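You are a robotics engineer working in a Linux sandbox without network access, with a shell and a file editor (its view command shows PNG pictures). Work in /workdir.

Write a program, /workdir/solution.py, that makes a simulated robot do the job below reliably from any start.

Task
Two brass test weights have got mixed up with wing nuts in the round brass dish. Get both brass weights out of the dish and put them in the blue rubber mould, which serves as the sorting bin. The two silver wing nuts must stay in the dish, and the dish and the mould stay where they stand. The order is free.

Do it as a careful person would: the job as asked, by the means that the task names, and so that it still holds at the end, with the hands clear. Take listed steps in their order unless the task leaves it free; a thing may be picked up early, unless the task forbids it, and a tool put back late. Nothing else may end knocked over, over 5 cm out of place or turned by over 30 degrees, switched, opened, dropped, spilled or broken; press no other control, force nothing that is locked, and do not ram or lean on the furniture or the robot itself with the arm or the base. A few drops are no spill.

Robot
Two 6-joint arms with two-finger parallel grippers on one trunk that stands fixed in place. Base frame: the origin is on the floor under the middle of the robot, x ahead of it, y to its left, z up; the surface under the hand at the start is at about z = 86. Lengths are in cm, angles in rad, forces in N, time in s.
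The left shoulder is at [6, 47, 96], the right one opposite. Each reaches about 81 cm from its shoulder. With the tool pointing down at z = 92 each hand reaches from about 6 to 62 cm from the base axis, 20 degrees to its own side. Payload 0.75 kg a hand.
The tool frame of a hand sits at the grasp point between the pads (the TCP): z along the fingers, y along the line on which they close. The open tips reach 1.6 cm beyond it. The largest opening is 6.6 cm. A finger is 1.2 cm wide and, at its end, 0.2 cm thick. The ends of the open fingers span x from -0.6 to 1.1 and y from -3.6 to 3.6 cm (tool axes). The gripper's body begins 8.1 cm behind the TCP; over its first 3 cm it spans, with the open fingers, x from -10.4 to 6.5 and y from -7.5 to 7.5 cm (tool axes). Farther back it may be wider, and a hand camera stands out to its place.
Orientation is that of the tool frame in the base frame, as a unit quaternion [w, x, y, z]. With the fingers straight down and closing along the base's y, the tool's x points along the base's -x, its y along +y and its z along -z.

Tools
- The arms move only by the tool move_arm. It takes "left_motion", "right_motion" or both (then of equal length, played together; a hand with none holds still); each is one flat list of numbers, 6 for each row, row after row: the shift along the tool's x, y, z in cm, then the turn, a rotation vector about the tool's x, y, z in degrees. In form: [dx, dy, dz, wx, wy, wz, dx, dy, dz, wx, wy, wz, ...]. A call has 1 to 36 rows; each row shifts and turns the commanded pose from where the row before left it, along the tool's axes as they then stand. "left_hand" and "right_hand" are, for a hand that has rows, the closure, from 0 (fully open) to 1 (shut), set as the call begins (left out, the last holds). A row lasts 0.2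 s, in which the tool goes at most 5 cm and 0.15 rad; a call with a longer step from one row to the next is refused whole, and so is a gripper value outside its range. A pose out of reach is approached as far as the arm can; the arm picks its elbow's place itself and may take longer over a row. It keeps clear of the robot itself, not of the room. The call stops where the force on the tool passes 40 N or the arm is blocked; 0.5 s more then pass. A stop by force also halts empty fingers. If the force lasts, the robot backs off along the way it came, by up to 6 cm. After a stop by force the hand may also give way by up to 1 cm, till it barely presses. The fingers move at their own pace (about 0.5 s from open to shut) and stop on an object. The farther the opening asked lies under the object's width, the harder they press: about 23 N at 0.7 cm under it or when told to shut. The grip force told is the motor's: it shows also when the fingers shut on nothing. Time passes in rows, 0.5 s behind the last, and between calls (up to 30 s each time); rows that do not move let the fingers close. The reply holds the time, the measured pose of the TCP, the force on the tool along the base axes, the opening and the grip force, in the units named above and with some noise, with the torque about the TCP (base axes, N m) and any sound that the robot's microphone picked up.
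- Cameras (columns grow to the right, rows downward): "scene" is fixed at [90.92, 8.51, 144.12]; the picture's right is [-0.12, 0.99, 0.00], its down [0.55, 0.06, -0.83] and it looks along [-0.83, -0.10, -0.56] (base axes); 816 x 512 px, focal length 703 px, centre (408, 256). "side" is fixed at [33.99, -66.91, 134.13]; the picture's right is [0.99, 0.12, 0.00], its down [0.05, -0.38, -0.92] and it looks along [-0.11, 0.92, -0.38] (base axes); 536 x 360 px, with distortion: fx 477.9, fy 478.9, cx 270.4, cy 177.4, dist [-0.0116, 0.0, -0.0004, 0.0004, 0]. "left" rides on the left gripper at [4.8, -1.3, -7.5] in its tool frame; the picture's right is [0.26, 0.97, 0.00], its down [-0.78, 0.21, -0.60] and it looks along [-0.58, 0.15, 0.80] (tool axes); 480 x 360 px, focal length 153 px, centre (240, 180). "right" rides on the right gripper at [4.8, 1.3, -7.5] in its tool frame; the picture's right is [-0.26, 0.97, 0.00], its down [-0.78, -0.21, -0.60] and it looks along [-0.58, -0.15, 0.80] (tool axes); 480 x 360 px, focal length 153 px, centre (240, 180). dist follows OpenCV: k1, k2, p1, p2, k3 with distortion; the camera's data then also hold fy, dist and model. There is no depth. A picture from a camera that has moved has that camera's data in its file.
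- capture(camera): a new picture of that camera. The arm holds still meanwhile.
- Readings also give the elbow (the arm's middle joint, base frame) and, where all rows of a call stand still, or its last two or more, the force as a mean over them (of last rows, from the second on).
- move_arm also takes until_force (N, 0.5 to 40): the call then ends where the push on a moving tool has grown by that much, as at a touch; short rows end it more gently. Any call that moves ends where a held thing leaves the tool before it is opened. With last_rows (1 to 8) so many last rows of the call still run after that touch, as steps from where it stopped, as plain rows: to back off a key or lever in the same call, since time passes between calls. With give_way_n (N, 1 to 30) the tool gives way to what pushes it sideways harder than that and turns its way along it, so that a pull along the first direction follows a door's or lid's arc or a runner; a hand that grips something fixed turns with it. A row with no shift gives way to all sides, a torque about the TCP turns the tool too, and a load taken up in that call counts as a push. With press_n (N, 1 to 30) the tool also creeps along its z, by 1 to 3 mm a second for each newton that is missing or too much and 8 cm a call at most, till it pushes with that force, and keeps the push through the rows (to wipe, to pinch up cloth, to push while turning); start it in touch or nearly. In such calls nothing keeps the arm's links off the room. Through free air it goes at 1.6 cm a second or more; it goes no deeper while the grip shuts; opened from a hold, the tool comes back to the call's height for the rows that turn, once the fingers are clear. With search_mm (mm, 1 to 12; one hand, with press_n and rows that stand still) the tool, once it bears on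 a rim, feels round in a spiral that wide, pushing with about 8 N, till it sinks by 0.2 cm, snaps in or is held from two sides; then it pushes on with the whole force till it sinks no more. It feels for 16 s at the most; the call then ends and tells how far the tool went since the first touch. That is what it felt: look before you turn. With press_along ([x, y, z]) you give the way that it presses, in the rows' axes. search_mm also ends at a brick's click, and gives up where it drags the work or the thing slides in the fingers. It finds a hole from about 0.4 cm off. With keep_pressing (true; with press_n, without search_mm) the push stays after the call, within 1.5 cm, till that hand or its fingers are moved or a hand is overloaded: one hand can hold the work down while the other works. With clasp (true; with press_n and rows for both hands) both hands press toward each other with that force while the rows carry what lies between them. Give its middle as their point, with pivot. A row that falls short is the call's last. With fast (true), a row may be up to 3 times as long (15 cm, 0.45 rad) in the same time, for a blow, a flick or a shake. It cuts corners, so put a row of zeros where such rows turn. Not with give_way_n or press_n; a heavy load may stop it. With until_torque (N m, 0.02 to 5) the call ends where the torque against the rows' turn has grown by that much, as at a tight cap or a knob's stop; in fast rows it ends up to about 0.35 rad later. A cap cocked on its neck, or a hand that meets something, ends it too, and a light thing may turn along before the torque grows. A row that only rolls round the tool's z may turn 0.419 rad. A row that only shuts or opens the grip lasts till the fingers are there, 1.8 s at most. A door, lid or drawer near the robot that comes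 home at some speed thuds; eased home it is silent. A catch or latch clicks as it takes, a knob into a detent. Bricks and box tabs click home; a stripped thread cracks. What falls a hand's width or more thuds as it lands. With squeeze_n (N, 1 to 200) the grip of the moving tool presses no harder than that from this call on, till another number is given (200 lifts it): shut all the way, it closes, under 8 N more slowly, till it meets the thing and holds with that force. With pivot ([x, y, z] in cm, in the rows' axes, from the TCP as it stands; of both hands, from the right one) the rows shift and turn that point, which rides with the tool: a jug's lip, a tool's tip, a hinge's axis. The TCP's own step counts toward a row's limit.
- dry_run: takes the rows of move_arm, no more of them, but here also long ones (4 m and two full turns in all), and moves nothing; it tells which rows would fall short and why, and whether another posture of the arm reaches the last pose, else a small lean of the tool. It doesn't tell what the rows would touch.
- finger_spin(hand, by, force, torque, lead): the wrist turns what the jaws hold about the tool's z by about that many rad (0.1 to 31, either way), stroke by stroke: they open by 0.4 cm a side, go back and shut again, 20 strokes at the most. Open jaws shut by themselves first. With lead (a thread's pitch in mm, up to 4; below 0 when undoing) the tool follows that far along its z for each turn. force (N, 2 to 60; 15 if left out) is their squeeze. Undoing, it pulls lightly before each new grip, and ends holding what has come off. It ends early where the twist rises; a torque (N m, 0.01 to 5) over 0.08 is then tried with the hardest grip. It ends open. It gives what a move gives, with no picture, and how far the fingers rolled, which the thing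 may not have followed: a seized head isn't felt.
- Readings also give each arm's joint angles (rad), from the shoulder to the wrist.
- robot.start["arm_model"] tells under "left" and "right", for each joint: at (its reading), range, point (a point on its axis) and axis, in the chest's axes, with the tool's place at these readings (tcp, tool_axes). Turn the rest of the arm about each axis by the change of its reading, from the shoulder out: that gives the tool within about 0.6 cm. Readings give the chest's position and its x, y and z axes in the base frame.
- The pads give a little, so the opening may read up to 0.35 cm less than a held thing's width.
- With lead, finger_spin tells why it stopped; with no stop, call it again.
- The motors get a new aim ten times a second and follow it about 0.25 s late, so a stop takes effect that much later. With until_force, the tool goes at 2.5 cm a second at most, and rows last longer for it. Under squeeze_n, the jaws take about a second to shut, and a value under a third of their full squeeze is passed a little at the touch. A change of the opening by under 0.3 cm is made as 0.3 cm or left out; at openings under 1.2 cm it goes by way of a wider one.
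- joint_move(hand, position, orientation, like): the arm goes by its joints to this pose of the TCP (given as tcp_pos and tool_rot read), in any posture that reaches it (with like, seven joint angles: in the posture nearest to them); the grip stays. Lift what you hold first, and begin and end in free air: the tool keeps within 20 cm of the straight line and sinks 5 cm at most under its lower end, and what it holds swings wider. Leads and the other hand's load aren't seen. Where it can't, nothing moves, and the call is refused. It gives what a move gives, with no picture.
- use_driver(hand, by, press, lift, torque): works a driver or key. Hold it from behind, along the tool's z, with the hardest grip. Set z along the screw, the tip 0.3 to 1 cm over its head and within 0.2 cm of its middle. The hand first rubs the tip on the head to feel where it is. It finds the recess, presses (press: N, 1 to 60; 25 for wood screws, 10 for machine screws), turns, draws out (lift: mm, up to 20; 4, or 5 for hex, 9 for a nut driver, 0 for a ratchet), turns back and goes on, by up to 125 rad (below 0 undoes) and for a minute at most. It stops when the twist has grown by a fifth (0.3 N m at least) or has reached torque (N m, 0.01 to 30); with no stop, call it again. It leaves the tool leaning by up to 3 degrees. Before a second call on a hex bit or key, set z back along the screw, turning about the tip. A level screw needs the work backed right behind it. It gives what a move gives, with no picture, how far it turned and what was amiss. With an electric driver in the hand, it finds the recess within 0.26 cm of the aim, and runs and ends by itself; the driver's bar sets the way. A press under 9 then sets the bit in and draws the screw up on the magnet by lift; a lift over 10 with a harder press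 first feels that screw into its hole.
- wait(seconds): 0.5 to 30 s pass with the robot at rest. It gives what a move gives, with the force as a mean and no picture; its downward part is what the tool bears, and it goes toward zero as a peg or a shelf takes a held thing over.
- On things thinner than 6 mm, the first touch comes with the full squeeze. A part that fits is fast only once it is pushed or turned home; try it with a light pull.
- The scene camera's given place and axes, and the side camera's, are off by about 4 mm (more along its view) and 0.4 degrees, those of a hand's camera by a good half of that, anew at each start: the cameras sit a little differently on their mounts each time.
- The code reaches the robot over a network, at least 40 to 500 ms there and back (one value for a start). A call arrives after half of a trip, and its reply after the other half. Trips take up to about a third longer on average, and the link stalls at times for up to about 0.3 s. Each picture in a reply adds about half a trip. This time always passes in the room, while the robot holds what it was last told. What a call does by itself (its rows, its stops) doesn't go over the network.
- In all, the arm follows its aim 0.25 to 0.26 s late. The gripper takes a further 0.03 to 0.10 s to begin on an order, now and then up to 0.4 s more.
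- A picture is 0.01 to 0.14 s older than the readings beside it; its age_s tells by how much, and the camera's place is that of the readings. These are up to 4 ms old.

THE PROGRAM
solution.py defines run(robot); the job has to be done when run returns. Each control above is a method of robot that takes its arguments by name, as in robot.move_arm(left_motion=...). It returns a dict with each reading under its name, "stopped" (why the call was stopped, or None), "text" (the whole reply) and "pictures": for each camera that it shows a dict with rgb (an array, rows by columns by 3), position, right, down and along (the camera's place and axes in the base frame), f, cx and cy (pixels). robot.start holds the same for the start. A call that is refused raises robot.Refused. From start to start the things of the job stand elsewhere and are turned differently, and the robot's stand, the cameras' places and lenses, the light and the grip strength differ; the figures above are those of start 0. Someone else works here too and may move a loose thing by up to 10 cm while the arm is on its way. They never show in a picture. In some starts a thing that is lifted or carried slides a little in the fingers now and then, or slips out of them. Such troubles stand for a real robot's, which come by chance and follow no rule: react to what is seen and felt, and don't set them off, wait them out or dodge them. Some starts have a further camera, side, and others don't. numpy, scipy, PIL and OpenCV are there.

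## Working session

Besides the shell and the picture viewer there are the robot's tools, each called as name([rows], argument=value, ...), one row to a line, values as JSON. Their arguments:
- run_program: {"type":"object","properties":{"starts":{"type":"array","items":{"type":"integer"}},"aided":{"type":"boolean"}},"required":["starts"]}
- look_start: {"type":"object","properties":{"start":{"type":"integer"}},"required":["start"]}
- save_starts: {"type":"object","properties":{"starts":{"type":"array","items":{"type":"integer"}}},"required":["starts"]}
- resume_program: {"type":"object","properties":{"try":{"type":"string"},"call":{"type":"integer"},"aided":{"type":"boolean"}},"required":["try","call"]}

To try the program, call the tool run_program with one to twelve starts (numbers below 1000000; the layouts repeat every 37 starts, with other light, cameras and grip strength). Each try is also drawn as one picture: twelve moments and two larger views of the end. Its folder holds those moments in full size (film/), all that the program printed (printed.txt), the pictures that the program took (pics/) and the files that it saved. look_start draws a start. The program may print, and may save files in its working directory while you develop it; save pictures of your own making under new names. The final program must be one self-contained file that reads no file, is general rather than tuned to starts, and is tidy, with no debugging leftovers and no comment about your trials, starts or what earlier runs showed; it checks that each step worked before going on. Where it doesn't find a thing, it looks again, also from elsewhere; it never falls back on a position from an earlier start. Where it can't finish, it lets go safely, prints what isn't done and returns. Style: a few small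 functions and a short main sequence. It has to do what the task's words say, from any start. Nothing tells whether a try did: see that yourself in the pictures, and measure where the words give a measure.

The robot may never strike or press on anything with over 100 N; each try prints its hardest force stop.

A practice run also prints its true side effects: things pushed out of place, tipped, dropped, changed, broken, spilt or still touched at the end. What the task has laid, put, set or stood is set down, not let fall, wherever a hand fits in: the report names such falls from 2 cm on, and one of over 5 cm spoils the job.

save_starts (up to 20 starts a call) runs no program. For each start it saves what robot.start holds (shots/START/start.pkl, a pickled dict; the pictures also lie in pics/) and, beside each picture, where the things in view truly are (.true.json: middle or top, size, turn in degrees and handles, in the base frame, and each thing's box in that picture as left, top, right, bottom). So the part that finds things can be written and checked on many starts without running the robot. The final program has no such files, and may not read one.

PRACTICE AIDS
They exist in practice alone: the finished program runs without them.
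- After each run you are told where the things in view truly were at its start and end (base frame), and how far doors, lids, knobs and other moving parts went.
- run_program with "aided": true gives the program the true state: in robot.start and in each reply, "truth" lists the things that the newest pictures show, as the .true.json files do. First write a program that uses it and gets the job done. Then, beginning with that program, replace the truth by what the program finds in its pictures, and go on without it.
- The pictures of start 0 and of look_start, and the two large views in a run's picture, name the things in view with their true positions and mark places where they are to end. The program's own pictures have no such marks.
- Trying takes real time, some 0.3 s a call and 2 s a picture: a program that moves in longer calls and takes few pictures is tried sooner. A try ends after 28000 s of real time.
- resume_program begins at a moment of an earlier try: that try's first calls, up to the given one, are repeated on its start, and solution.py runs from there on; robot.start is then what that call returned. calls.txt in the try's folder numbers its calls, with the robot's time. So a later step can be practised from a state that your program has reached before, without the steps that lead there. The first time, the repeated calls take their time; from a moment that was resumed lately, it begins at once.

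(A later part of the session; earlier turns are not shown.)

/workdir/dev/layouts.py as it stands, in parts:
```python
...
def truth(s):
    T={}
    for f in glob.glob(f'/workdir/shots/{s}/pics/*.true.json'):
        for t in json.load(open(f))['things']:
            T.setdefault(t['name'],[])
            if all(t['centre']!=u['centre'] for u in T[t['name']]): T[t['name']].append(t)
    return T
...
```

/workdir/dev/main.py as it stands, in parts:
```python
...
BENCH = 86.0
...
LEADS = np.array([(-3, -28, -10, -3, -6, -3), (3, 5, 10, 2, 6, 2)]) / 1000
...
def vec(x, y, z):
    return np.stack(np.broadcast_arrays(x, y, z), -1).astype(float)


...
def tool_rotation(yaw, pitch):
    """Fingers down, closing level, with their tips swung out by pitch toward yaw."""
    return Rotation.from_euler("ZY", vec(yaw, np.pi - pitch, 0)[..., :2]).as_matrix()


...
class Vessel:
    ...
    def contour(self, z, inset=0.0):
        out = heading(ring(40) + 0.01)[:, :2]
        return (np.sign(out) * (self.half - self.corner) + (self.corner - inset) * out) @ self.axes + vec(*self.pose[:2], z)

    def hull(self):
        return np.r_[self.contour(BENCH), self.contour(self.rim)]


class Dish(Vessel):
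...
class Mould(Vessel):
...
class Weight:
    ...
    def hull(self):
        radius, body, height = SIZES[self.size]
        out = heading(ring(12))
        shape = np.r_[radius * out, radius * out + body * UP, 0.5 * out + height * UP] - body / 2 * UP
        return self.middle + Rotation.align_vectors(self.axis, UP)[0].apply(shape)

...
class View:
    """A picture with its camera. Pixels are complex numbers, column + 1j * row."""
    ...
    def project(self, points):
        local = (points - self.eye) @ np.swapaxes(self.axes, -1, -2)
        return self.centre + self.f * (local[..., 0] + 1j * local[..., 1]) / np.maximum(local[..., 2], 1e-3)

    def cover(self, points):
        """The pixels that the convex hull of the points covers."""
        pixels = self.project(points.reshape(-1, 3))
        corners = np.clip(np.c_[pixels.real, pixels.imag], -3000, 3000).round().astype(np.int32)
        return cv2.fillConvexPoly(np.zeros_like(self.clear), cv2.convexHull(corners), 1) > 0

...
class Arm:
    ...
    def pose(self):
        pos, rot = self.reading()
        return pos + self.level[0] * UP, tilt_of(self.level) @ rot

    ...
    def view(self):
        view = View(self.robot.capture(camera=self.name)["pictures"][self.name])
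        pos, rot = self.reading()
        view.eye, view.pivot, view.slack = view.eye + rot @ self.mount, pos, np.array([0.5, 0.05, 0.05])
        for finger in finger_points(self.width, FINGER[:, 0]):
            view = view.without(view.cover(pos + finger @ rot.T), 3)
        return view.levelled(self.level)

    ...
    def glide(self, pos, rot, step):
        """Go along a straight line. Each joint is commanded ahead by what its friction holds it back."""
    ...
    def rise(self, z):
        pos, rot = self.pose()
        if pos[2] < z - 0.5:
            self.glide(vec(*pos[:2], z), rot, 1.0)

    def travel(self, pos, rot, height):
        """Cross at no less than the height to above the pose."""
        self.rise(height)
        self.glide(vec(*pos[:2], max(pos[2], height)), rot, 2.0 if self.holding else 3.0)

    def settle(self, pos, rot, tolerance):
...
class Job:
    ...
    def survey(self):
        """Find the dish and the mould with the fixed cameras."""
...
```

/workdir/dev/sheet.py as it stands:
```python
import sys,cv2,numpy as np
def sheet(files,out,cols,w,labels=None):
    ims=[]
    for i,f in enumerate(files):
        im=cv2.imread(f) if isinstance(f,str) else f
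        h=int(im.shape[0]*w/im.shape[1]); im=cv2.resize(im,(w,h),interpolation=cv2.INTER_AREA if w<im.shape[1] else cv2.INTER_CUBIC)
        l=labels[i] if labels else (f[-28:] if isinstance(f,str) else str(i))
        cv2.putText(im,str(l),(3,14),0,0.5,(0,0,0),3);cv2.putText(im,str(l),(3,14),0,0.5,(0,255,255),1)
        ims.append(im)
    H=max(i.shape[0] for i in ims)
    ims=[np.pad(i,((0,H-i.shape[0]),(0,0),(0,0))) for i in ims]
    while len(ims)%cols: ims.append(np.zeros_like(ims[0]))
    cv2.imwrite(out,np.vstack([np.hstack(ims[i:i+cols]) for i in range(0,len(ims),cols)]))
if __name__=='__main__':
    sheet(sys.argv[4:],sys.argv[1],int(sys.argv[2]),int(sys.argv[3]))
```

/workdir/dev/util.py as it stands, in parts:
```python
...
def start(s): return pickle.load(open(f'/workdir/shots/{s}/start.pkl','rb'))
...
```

View /workdir/dev/a.png

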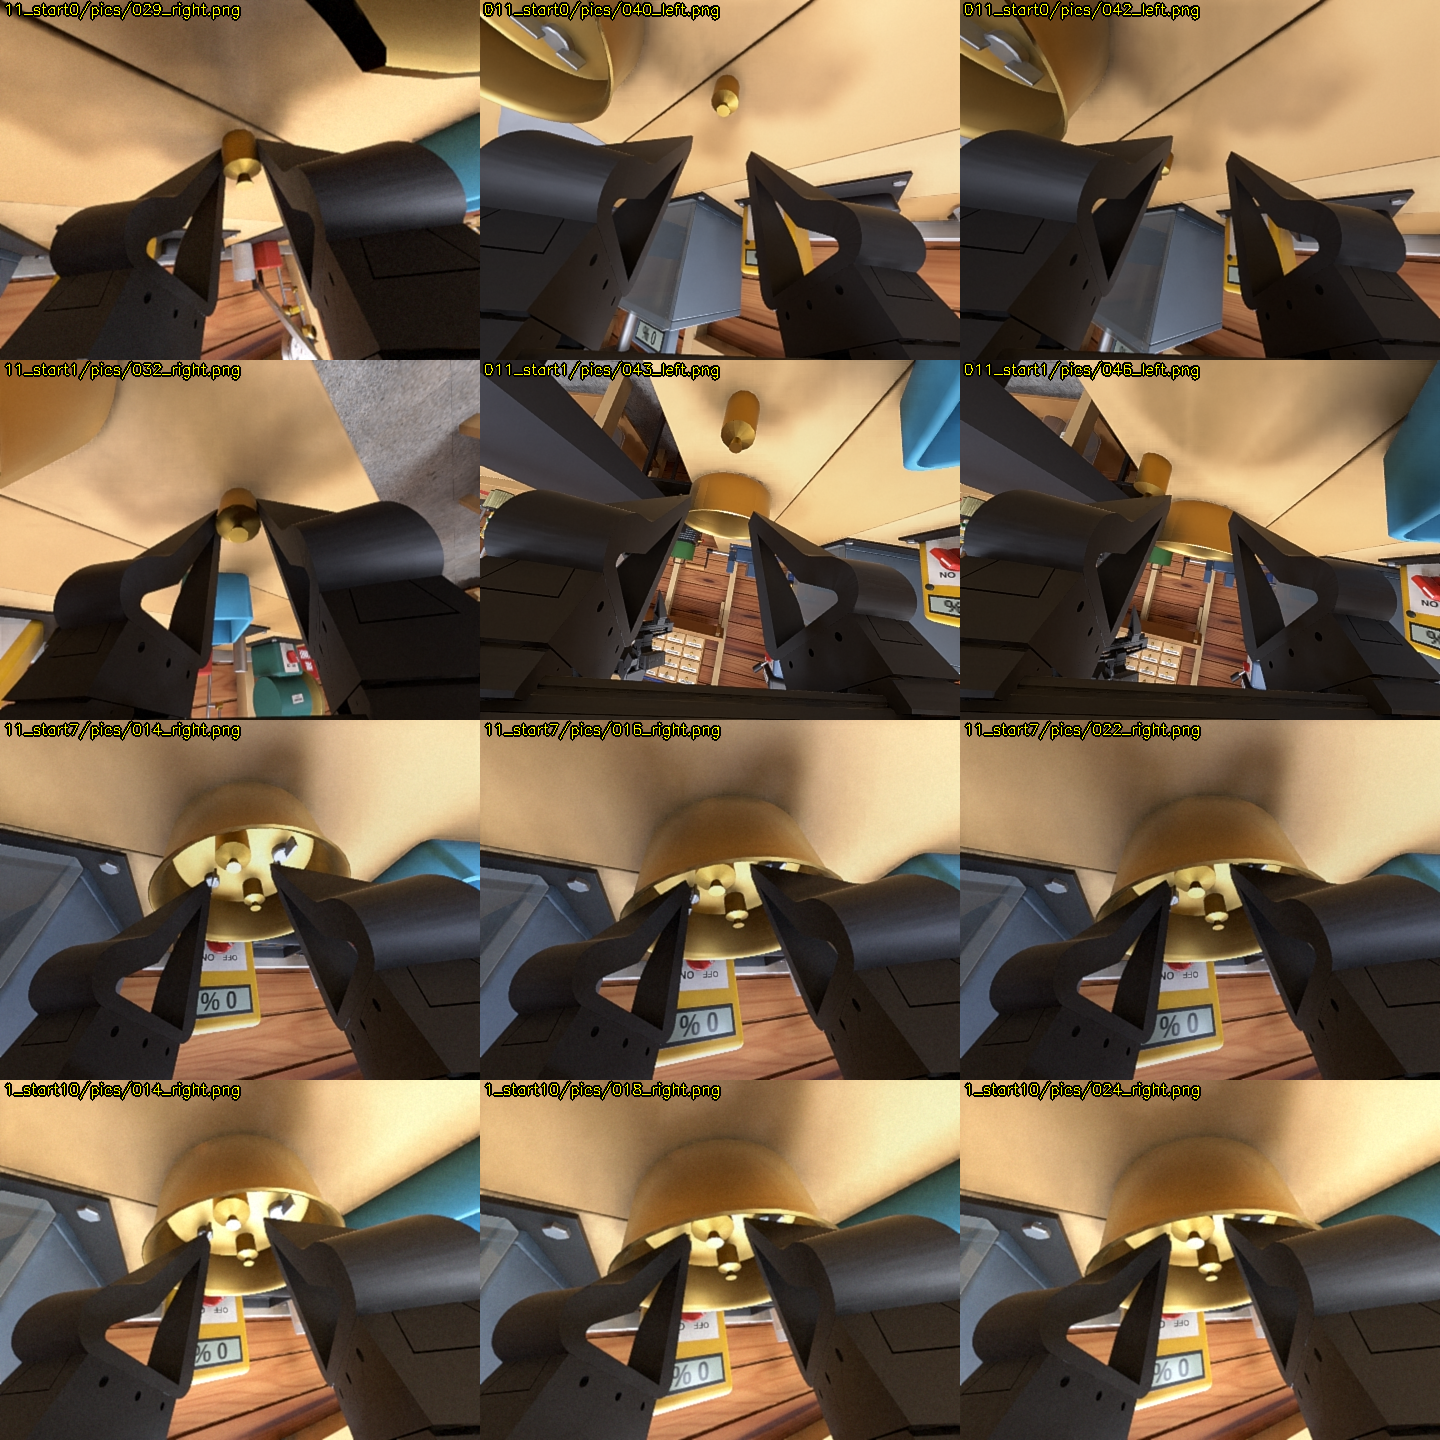

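```bash
cd /workdir; for s in 1 7 10; do echo "=== $s"; grep -E "routes|cost|TRIP" runs/011_start$s/dbg.txt | cut -c1-200; done; python3 - <<'E'
import sys; sys.path.insert(0,'dev')
from util import *
print(os.listdir('runs/011_start7/film'))
fs=[]
for s in (7,10):
    f=sorted(glob.glob(f'runs/011_start{s}/film/*.png'))
    for x in f[7:11]:
        fs.append(cv2.imread(x))
print(fs[0].shape)
sheet(fs,'dev/a.png',2,800)
E
```

```text
=== 1
TRIP large t=2.6,11.2
    handover [45.  0. 86.] cost 0.3 room 7.0 gap 7.5
    routes [79.8, 56.1, 114.8, 28.8] spot [45.  0. 86.] 
         right cost 5.9 yaw -7 pitch 0 gap 0.50 unseen 14.0 stretch 47.6 pos [ 40.74 -15.7   88.85]
         -> right cost 6.7 yaw 0 pitch 10 gap 1.36 unseen 18.0 stretch 58.0 pos [45.02  0.03 88.68]
    put right cost 6.7 yaw 0 pitch 10 gap 1.35 unseen 18.0 stretch 58.0 pos [44.95 -0.06 88.67]
    put right cost 6.4 yaw 0 pitch 10 gap 1.33 unseen 20.0 stretch 57.9 pos [44.89 -0.05 88.65]
TRIP large t=2.6,43.7
    handover [45.  0. 86.] cost 0.3 room 7.0 gap 7.5
    routes [14.2, 37.1] spot None 
         left cost 5.5 yaw -60 pitch 40 gap 1.03 unseen 7.1 stretch 56.1 pos [45.11  0.39 88.4 ]
         -> left cost 8.7 yaw -30 pitch 35 gap 0.15 unseen 0.0 stretch 57.2 pos [57.42  5.2  89.74]
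=== 7
TRIP large t=2.8,11.3
    handover [40.5  0.  86. ] cost 0.0 room 7.0 gap 14.6
    routes [inf, 55.1, inf, 63.5] spot None 
         right cost 21.0 yaw 8 pitch 20 gap -0.63 unseen 0.0 stretch 55.1 pos [ 61.03 -22.34  88.88]
         -> right cost 34.2 yaw -10 pitch 45 gap -0.56 unseen 0.0 stretch 57.7 pos [58.83 -0.28 89.97]
=== 10
TRIP large t=2.7,11.3
    handover [37.5 -1.5 86. ] cost 0.0 room 7.0 gap 12.1
    routes [inf, 58.0, inf, 45.1] spot [37.5 -1.5 86. ] 
         right cost 29.4 yaw 7 pitch 25 gap -0.85 unseen 0.0 stretch 57.4 pos [59.46 -9.42 88.87]
         -> right cost 3.5 yaw 90 pitch 30 gap 1.16 unseen 3.0 stretch 56.4 pos [37.71 -1.65 88.57]
['11_31s.png', '03_11s.png', '07_24s.png', '02_5s.png', '06_24s.png', '01_5s.png', '00_0s.png', '04_18s.png', '10_31s.png', '08_31s.png', '05_18s.png', '09_31s.png']
(400, 640, 3)
```

View /workdir/dev/a.png

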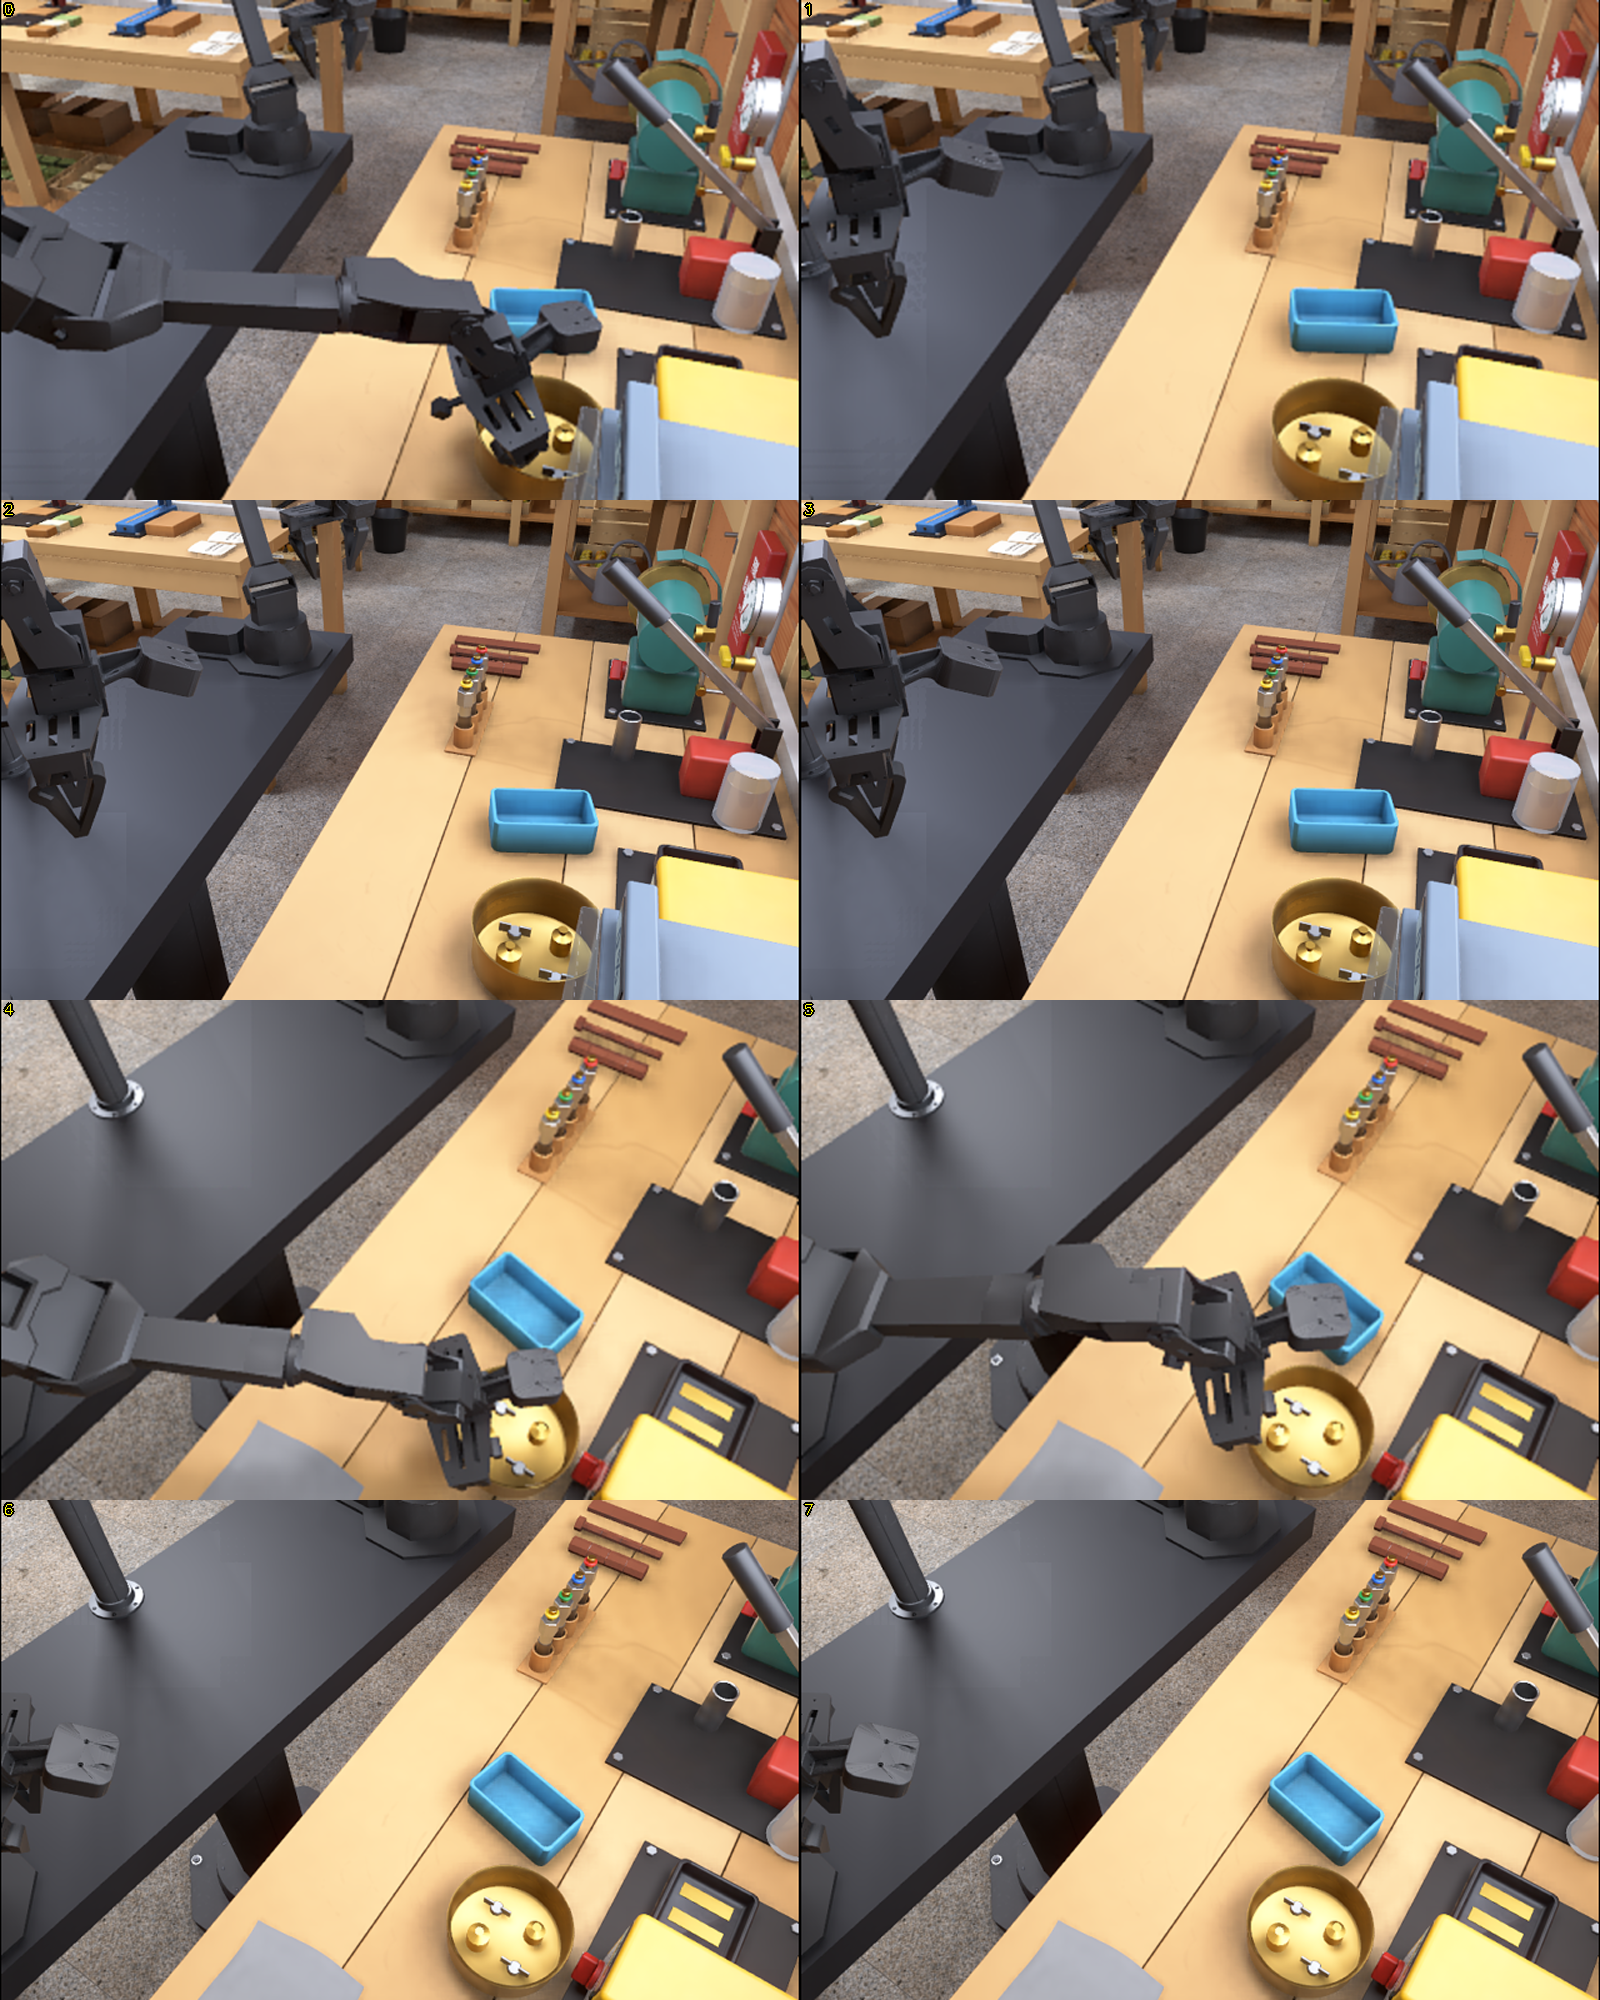

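```bash
cd /workdir; cat > dev/exp1.py <<'E'

def run(robot):
    job = Job(robot)
    job.survey()
    arm = job.arms[1]
    for pitch in (75, 65):
        pos = vec(50, -16, 97); rot = tool_rotation(np.radians(70), np.radians(pitch))
        arm.travel(pos, rot, 103)
        arm.settle(pos, rot, 0.3)
        for z in np.arange(93, 85.9, -0.7):
            try:
                arm.glide(vec(50, -16, z), rot, 0.7)
            except Setback as e:
                print(e); break
            p, r = arm.pose()
            print(pitch, round(z, 1), p, round(np.degrees(np.arccos(-r[2, 2])), 1), arm.reply["right_wrist_force"])
            if p[2] - z > 1.0:
                break
        robot.capture(camera="side"); robot.capture(camera="scene"); robot.capture(camera="right")
        arm.leads = LEADS.copy()
        arm.rise(100)
E
cat dev/main.py dev/exp1.py > solution.py
```

```text
(no output)
```

run_program(starts=[7], aided=true)

```text
start 7: the program ran to its end; ended at 41 s after 34 calls; force stops 0; side effects: none; picture: runs/012_start7/film.png
truly, at the start (base frame, cm): middle test weight middle [66.1, -18.5, 88.0], turned -2.0 degrees; soap mould middle [62.3, -0.3, 88.5], turned -169.0 degrees; large test weight middle [61.0, -22.3, 88.2], turned -2.0 degrees; diesel injector middle [49.1, 18.2, 92.5], turned -2.0 degrees; diesel injector middle [49.2, 22.2, 92.5], turned -2.0 degrees; diesel injector middle [49.4, 26.2, 92.5], turned -2.0 degrees; injector rack middle [49.3, 24.2, 88.0], turned -2.0 degrees; diesel injector middle [49.6, 30.2, 92.5], turned -2.0 degrees; workshop rag middle [44.7, -42.3, 86.1], its own corners [[37.1, -51.3, 86.1], [51.8, -51.3, 86.1], [52.0, -33.7, 86.1], [37.3, -33.7, 86.2]], 100% lying open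; wing nut middle [61.2, -17.8, 87.2], turned -2.0 degrees
truly, at the end (base frame, cm): middle test weight middle [66.1, -18.5, 88.0], turned -2.0 degrees; soap mould middle [62.3, -0.3, 88.5], turned -169.0 degrees; large test weight middle [61.0, -22.3, 88.2], turned -2.0 degrees; wing nut middle [61.2, -17.8, 87.2], turned -2.0 degrees; brass dish middle [63.5, -20.4, 88.9], turned -2.0 degrees; wing nut middle [65.9, -23.0, 87.2], turned -2.0 degrees; battery charger switch middle [72.4, -20.8, 90.5], turned to -0.0 degrees (shut 0.0, open 70.0); diesel injector middle [49.6, 30.2, 92.5], turned -2.0 degrees; workshop rag middle [44.7, -42.3, 86.1], its own corners [[37.1, -51.3, 86.1], [51.8, -51.3, 86.1], [52.0, -33.7, 86.1], [37.3, -33.7, 86.2]], 100% lying open; diesel injector middle [49.4, 26.2, 92.5], turned -2.0 degrees; diesel injector middle [49.2, 22.2, 92.5], turned -2.0 degrees; diesel injector middle [49.1, 18.2, 92.5], turned -2.0 degrees; blow booth door middle [65.5, -45.7, 97.7], turned to 0.0 degrees (shut 0.0, open 105.0); injector rack middle [49.3, 24.2, 88.0], turned -2.0 degrees; rusty pipe nipple middle [49.2, 44.0, 87.3], turned 88.0 degrees; rusty coach bolt middle [48.9, 49.8, 86.9], turned 88.0 degrees
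truly, parts that move: vice crank turns from 0 (shut) to 360 (open) degrees: 0 at the start, 0 to 0 on the way, 0 at the end; bench vice jaw slides from 0 (shut) to 56 (open) mm: 0 at the start, 0 to 0 on the way, 0 at the end; blow booth door turns from 0 (shut) to 105 (open) degrees: 0 at the start, 0 to 0 on the way, 0 at the end; battery charger switch turns from 0 (shut) to 70 (open) degrees: -0 at the start, -0 to -0 on the way, -0 at the end
75 93.0 [ 49.94 -15.97  92.82] 75.2 [3.4, 3.2, 5.1]
75 92.3 [ 50.01 -16.06  92.23] 74.8 [3.8, 2.0, 4.2]
75 91.6 [ 50.03 -16.06  91.68] 74.8 [3.1, 1.9, 6.3]
75 90.9 [ 50.02 -16.03  90.84] 74.6 [-0.3, 0.2, 5.6]
75 90.2 [ 50.   -16.02  90.15] 74.7 [-1.3, 0.1, 6.8]
75 89.5 [ 50.16 -16.07  90.37] 76.3 [-6.4, -4.4, 14.8]
75 88.8 [ 50.29 -16.    90.41] 76.5 [-23.2, -11.1, 24.7]
65 93.0 [ 50.   -15.93  93.05] 64.9 [3.6, 0.7, 5.2]
65 92.3 [ 49.91 -15.88  92.26] 64.9 [3.3, 0.0, 4.8]
65 91.6 [ 49.96 -15.86  91.64] 64.9 [4.0, 2.4, 5.8]
65 90.9 [ 49.83 -15.95  90.85] 64.9 [3.3, 2.7, 4.4]
65 90.2 [ 50.22 -15.98  90.44] 65.2 [-13.9, -3.2, 4.0]
65 89.5 [ 49.96 -16.06  89.44] 65.0 [4.5, 2.0, 5.5]
65 88.8 [ 49.93 -16.03  88.81] 64.9 [4.2, 0.5, 5.4]
65 88.1 [ 50.05 -15.89  88.51] 65.4 [-13.3, -7.0, 9.9]
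65 87.4 [ 50.24 -15.95  88.66] 66.4 [1.5, -2.7, 19.3]
```

```bash
cd /workdir; tail -n 32 runs/010_start3/solution.py; cut -c1-150 runs/010_start3/printed.txt | tail -n 42; python3 -c "
import pickle,numpy as np
m=pickle.load(open('shots/0/start.pkl','rb'))['arm_model']['right']
for k,v in m.items(): print(k,v)"
```

```text
                if not ways:
                    raise Setback("the place is out of reach")
                way, anchor = ways[0], scene.vessels[Mould].middle
                print("    put", way.info)  # DBG
            pos = way.pos + (scene.vessels[Mould].middle - anchor if spot is None else 0)
            if height > HOVER:
                arm.travel(pos + height * UP, way.rot, pos[2] + HOVER + 0.5)
            arm.settle(pos + height * UP, way.rot, 0.2 + 0.1 * height)
            view = self.look(arm, Mould, 13 if height > HOVER else 2.5) if spot is None else arm.view()
            self.check_hold(arm, view)
        weight = arm.holding.moved(*arm.pose())
        print(f"    release at {weight.middle} {weight.axis} low {weight.hull()[:, 2].min():.2f}")  # DBG
        arm.grip(way.width)
        arm.rise(pos[2] + HOVER + 0.5)
        scene.weights[weight.size] = Weight(weight.size, vec(*weight.middle[:2], scene.floor_at(weight.middle) + SIZES[weight.size][1] / 2), UP)
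        if spot is None:
            self.inspect(arm, Mould)



def run(robot):
    global ARM_LENGTH
    job=Job(robot); arm=job.arms[1]; job.take_turn(arm)
    for L in (58,58.8,59.3,59.7,60.0,60.3):
        ARM_LENGTH=L; rot=tool_rotation(0.7,0.5); pos=arm.within_reach(vec(60,0,96),rot); u=heading(0.7);o=f'{L}:'
        for step in (0.8,0.3):
          for d in (-2*u+2*UP,0*u,-1*u,0*u,-3*UP,3*UP-u,-3*UP,-3*UP+0.5*u):
            try:
                arm.glide(pos+d,rot,step); o+=f' {np.linalg.norm(arm.reply["right_wrist_force"]):.0f}/{np.linalg.norm(MOVES[-1][2]):.1f}'
            except Setback as e: o+=' STOP'
          o+=' |'
        print(o,f'{arm.stretch(*arm.pose()):.2f}')
58: 29/0.2 34/0.2 35/0.7 18/0.1 34/0.3 11/0.2 11/0.3 33/0.2 | 32/0.2 34/0.1 35/0.1 34/0.1 11/0.2 9/0.1 6/0.2 34/0.1 | 57.81
58.8: 34/0.1 36/0.2 37/0.3 35/0.3 37/0.1 10/0.2 9/0.2 35/0.2 | 32/0.1 36/0.1 38/0.1 37/0.1 39/0.1 10/0.1 5/0.3 36/0.0 | 58.40
59.3: 27/0.2 38/0.2 38/0.2 36/0.2 STOP 11/0.9 10/0.8 37/0.1 | STOP 37/0.5 STOP 37/0.3 STOP STOP 11/0.8 36/0.2 | 58.93
59.7: 33/0.3 37/0.3 38/0.3 STOP 33/0.4 12/0.5 10/0.3 37/0.2 | STOP 25/1.3 STOP 38/1.0 STOP STOP 15/0.1 37/0.5 | 59.38
60.0: STOP 35/0.5 STOP 35/0.9 STOP 9/0.6 STOP STOP | STOP 18/0.7 STOP 34/0.2 STOP 31/0.2 STOP 38/0.4 | 59.42
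60.3: STOP 32/0.4 STOP 30/0.7 STOP 32/0.7 9/0.7 37/0.5 | STOP 21/0.9 STOP 33/0.4 STOP 29/0.3 STOP 36/0.3 | 60.06
at [0.88, 0.16912, 0.0, 1.23569, -0.00017, 1.75039, 0.87965]
range [[-3.05433, 3.05433], [-1.81514, 1.22173], [0.0, 0.0], [0.03491, 3.10669], [-3.05433, 3.05433], [-1.8326, 2.19911], [-3.05433, 3.05433]]
point [[6.0, -47.0, -4.81], [6.0, -47.0, 0.0], [6.0, -47.0, 0.0], [12.96, -38.58, 28.57], [25.53, -23.38, 31.87], [31.81, -15.78, 33.52], [31.72, -15.89, 23.05]]
axis [[0.0, 0.0, 1.0], [-0.7707, 0.6372, 0.0], [0.0, 0.0, 0.0], [-0.7707, 0.6372, 0.0], [0.6284, 0.7602, 0.1651], [-0.7707, 0.6372, -0.0001], [-0.0087, -0.0106, -0.9999]]
slides [False, False, False, False, False, False, False]
tcp [31.65, -15.99, 13.55]
tool_axes [[-1.0, 0.0006, 0.0079], [0.0005, 0.9999, -0.0106], [-0.0079, -0.0106, -0.9999]]
```

```bash
cd /workdir/dev; cat v6.py; cat > v7.py <<'E'
from util import *
from main import *
def vessels(s):
    T=truth(s)
    W=[np.array(T[n][0]['centre'][:2]) for n in('large test weight','middle test weight')]
    return [Dish((W[0]+W[1])/2),Mould(np.r_[T['soap mould'][0]['centre'][:2],np.radians(T['soap mould'][0]['yaw'])])]
def bench_top(view, vessels):
    light = cv2.medianBlur(view.rgb, 7).astype(np.float32)
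    red, green, blue = cv2.split(light)
    light = np.log(light + 25)
    rough = np.linalg.norm(cv2.morphologyEx(light, cv2.MORPH_GRADIENT, np.ones((3, 3))), axis=-1) > 0.13
    wood = (red > 100) & (red > 0.97 * green) & (green > 1.02 * blue) & ~rough & (view.clear > 0.5)
    for v in vessels: wood &= ~view.cover(v.hull())
    count, labels = cv2.connectedComponents(wood.astype(np.uint8), connectivity=4)
    seeds = view.project(np.concatenate([v.contour(BENCH, -gap) for v in vessels for gap in (2, 4, 6)]))
    r, c = np.round([seeds.imag, seeds.real]).astype(int)
    ok = (r >= 0) & (r < labels.shape[0]) & (c >= 0) & (c < labels.shape[1])
    votes = np.bincount(labels[r[ok], c[ok]], minlength=count); votes[0] = 0
    return (votes > 0.15 * votes.max())[labels]
if __name__=='__main__':
    ims=[];L=[]
    for s in map(int,sys.argv[1:]):
        v=View(start(s)['pictures']['scene']);m=bench_top(v,vessels(s))
        im=v.rgb[:,:,::-1].copy();im[m]=im[m]*[1,0.9,0.4];ims.append(im);L.append(s)
    sheet(ims,'a.png',4,480,L)
E
python3 v7.py 0 1 2 3 4 5 6 7 8 9 10 11 12 13 14 15 16 17 18 19
```

```text
from util import *
from main import *
ims=[]
for s in (0,1,5,10,21,33):
    st=start(s);T=truth(s);sc=Scene()
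    W={k:np.array(T[n][0]['centre'][:2]) for k,n in(('large','large test weight'),('small','middle test weight'))}
    c=(W['large']+W['small'])/2;B=np.r_[T['soap mould'][0]['centre'][:2],np.radians(T['soap mould'][0]['yaw'])]
    sc.update(Dish(c));sc.update(Mould(B))
    for n in('scene','side','right'):
        v=View(st['pictures'][n]);w=bare_wood(v,sc.vessels.values());im=v.rgb[:,:,::-1].copy();im[w]=im[w]*0.5+[0,127,0];ims.append(cv2.resize(im,(600,380)))
sheet(ims,'a.png',3,500)
```

View /workdir/dev/a.png

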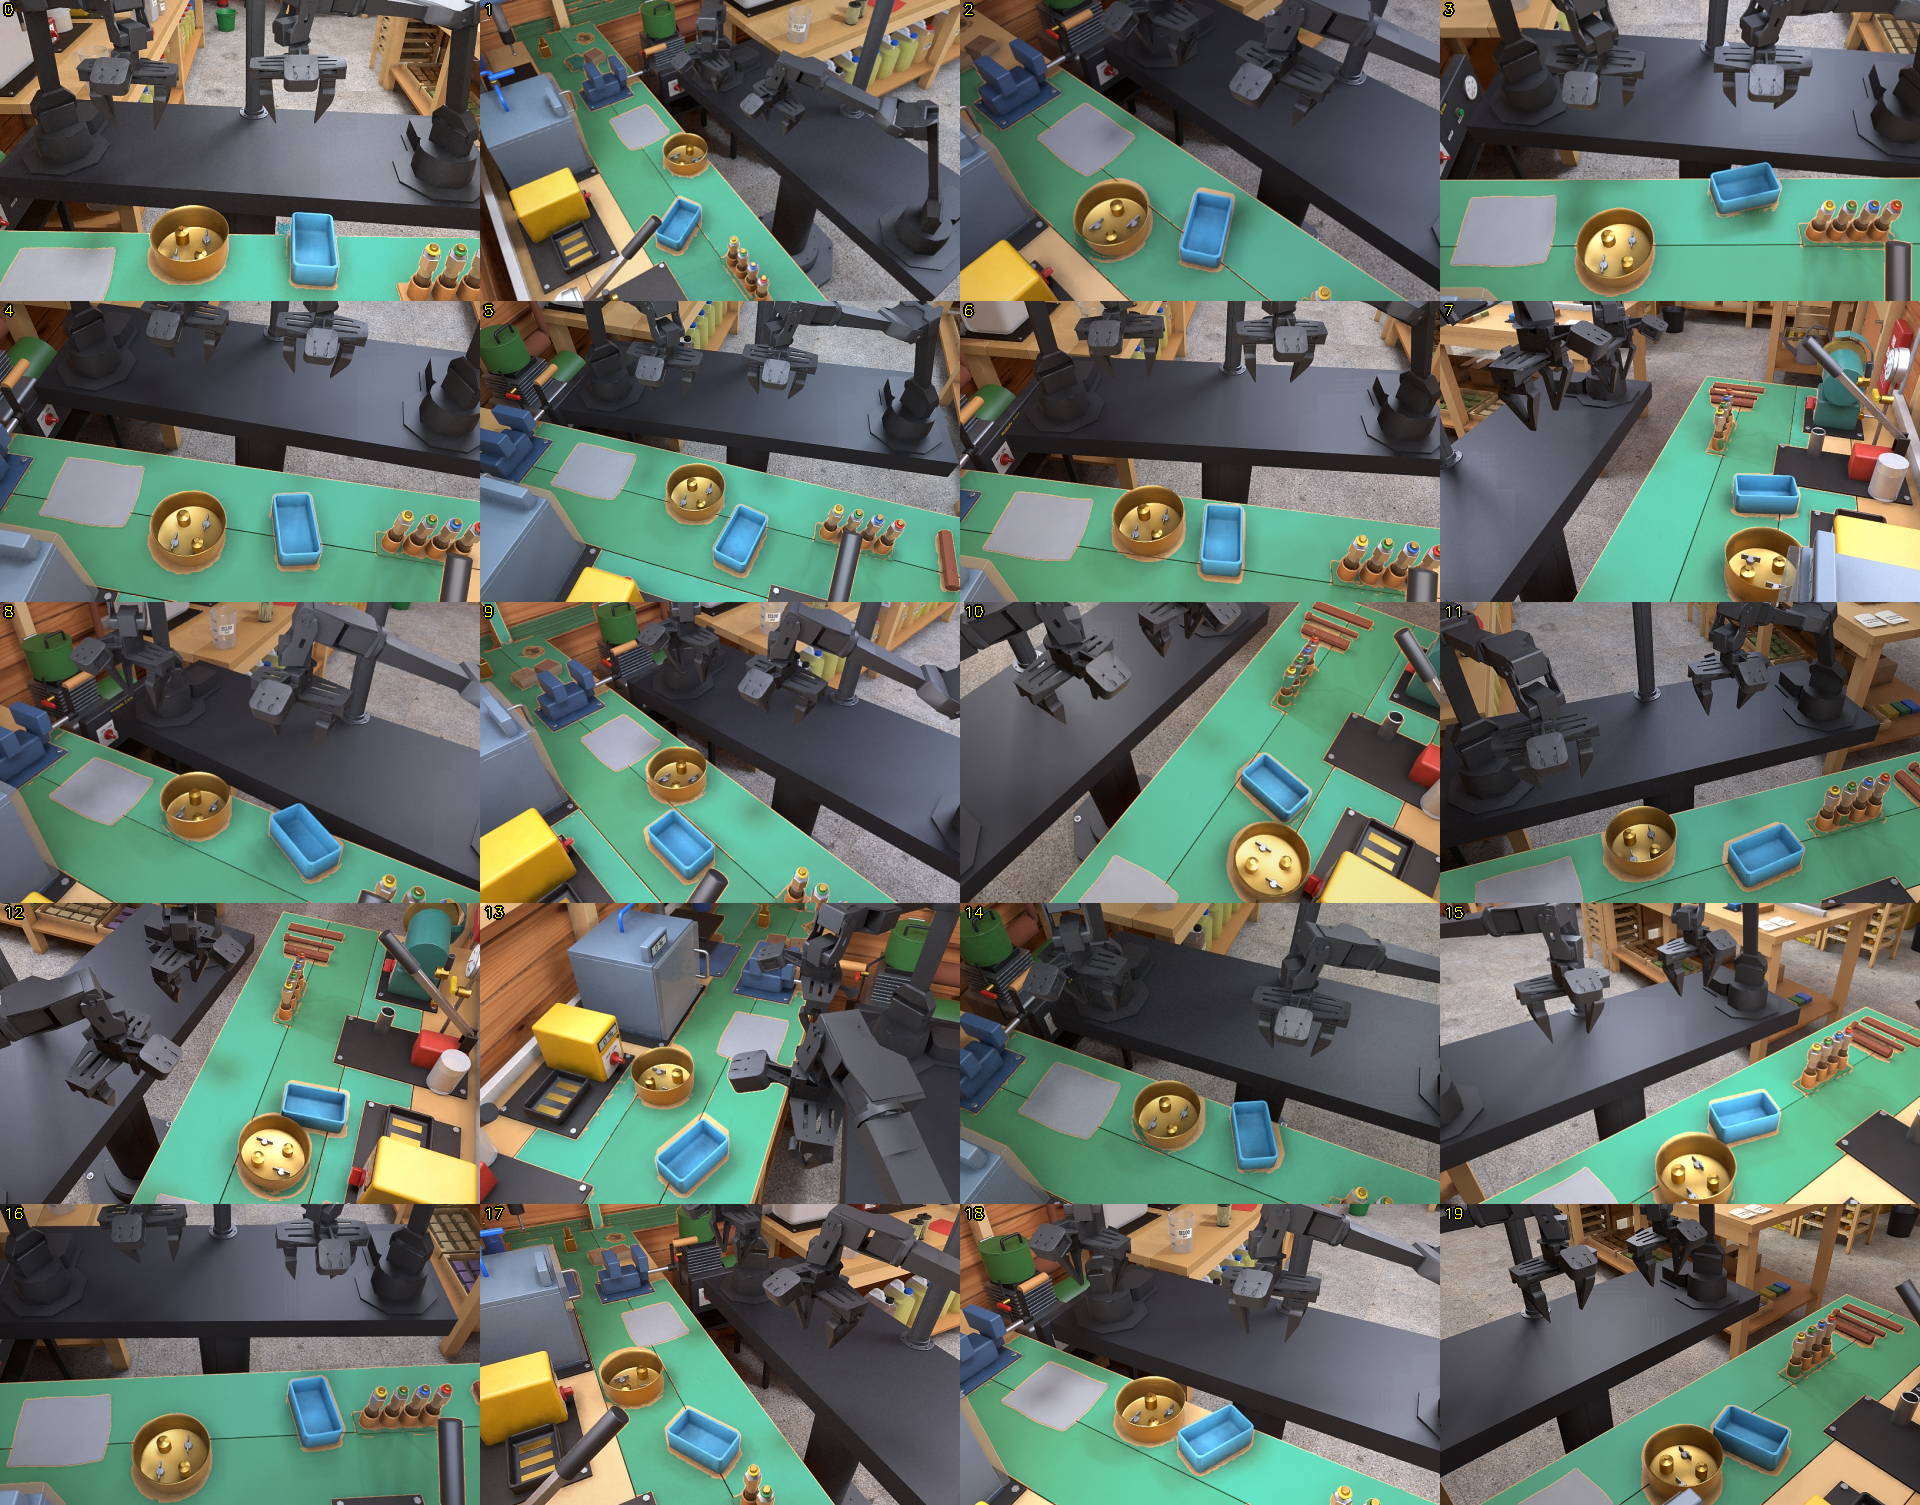

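```bash
cd /workdir/dev; cat > v8.py <<'E'
from v7 import *
def logview(d):
    v=View({'rgb':d['rgb'],'f':d['f'],'cx':d['centre'].real+.5,'cy':d['centre'].imag+.5,'position':d['eye'],'right':d['axes'][0],'down':d['axes'][1],'along':d['axes'][2]})
    v.pivot,v.level=d['pivot'],d['level'];return v
if __name__=='__main__':
  ims=[];L=[]
  for r,s in (('011',0),('011',1),('011',3),('011',7),('011',10),('007',24)):
    LOG=pickle.load(open(f'../runs/{r}_start{s}/log.pkl','rb'))
    if isinstance(LOG,tuple): LOG=LOG[0]
    for e in (LOG[0],LOG[1]) if s!=24 else LOG[5:7]+LOG[-1:]+LOG[9:12]:
        v=logview(e[1]);m=bench_top(v,vessels(s))
        im=v.rgb[:,:,::-1].copy();im[m]=im[m]*[1,0.9,0.4];ims.append(im);L.append(s)
  sheet(ims,'a.png',4,420,L)
E
python3 v8.py
```

```text
(no output)
```

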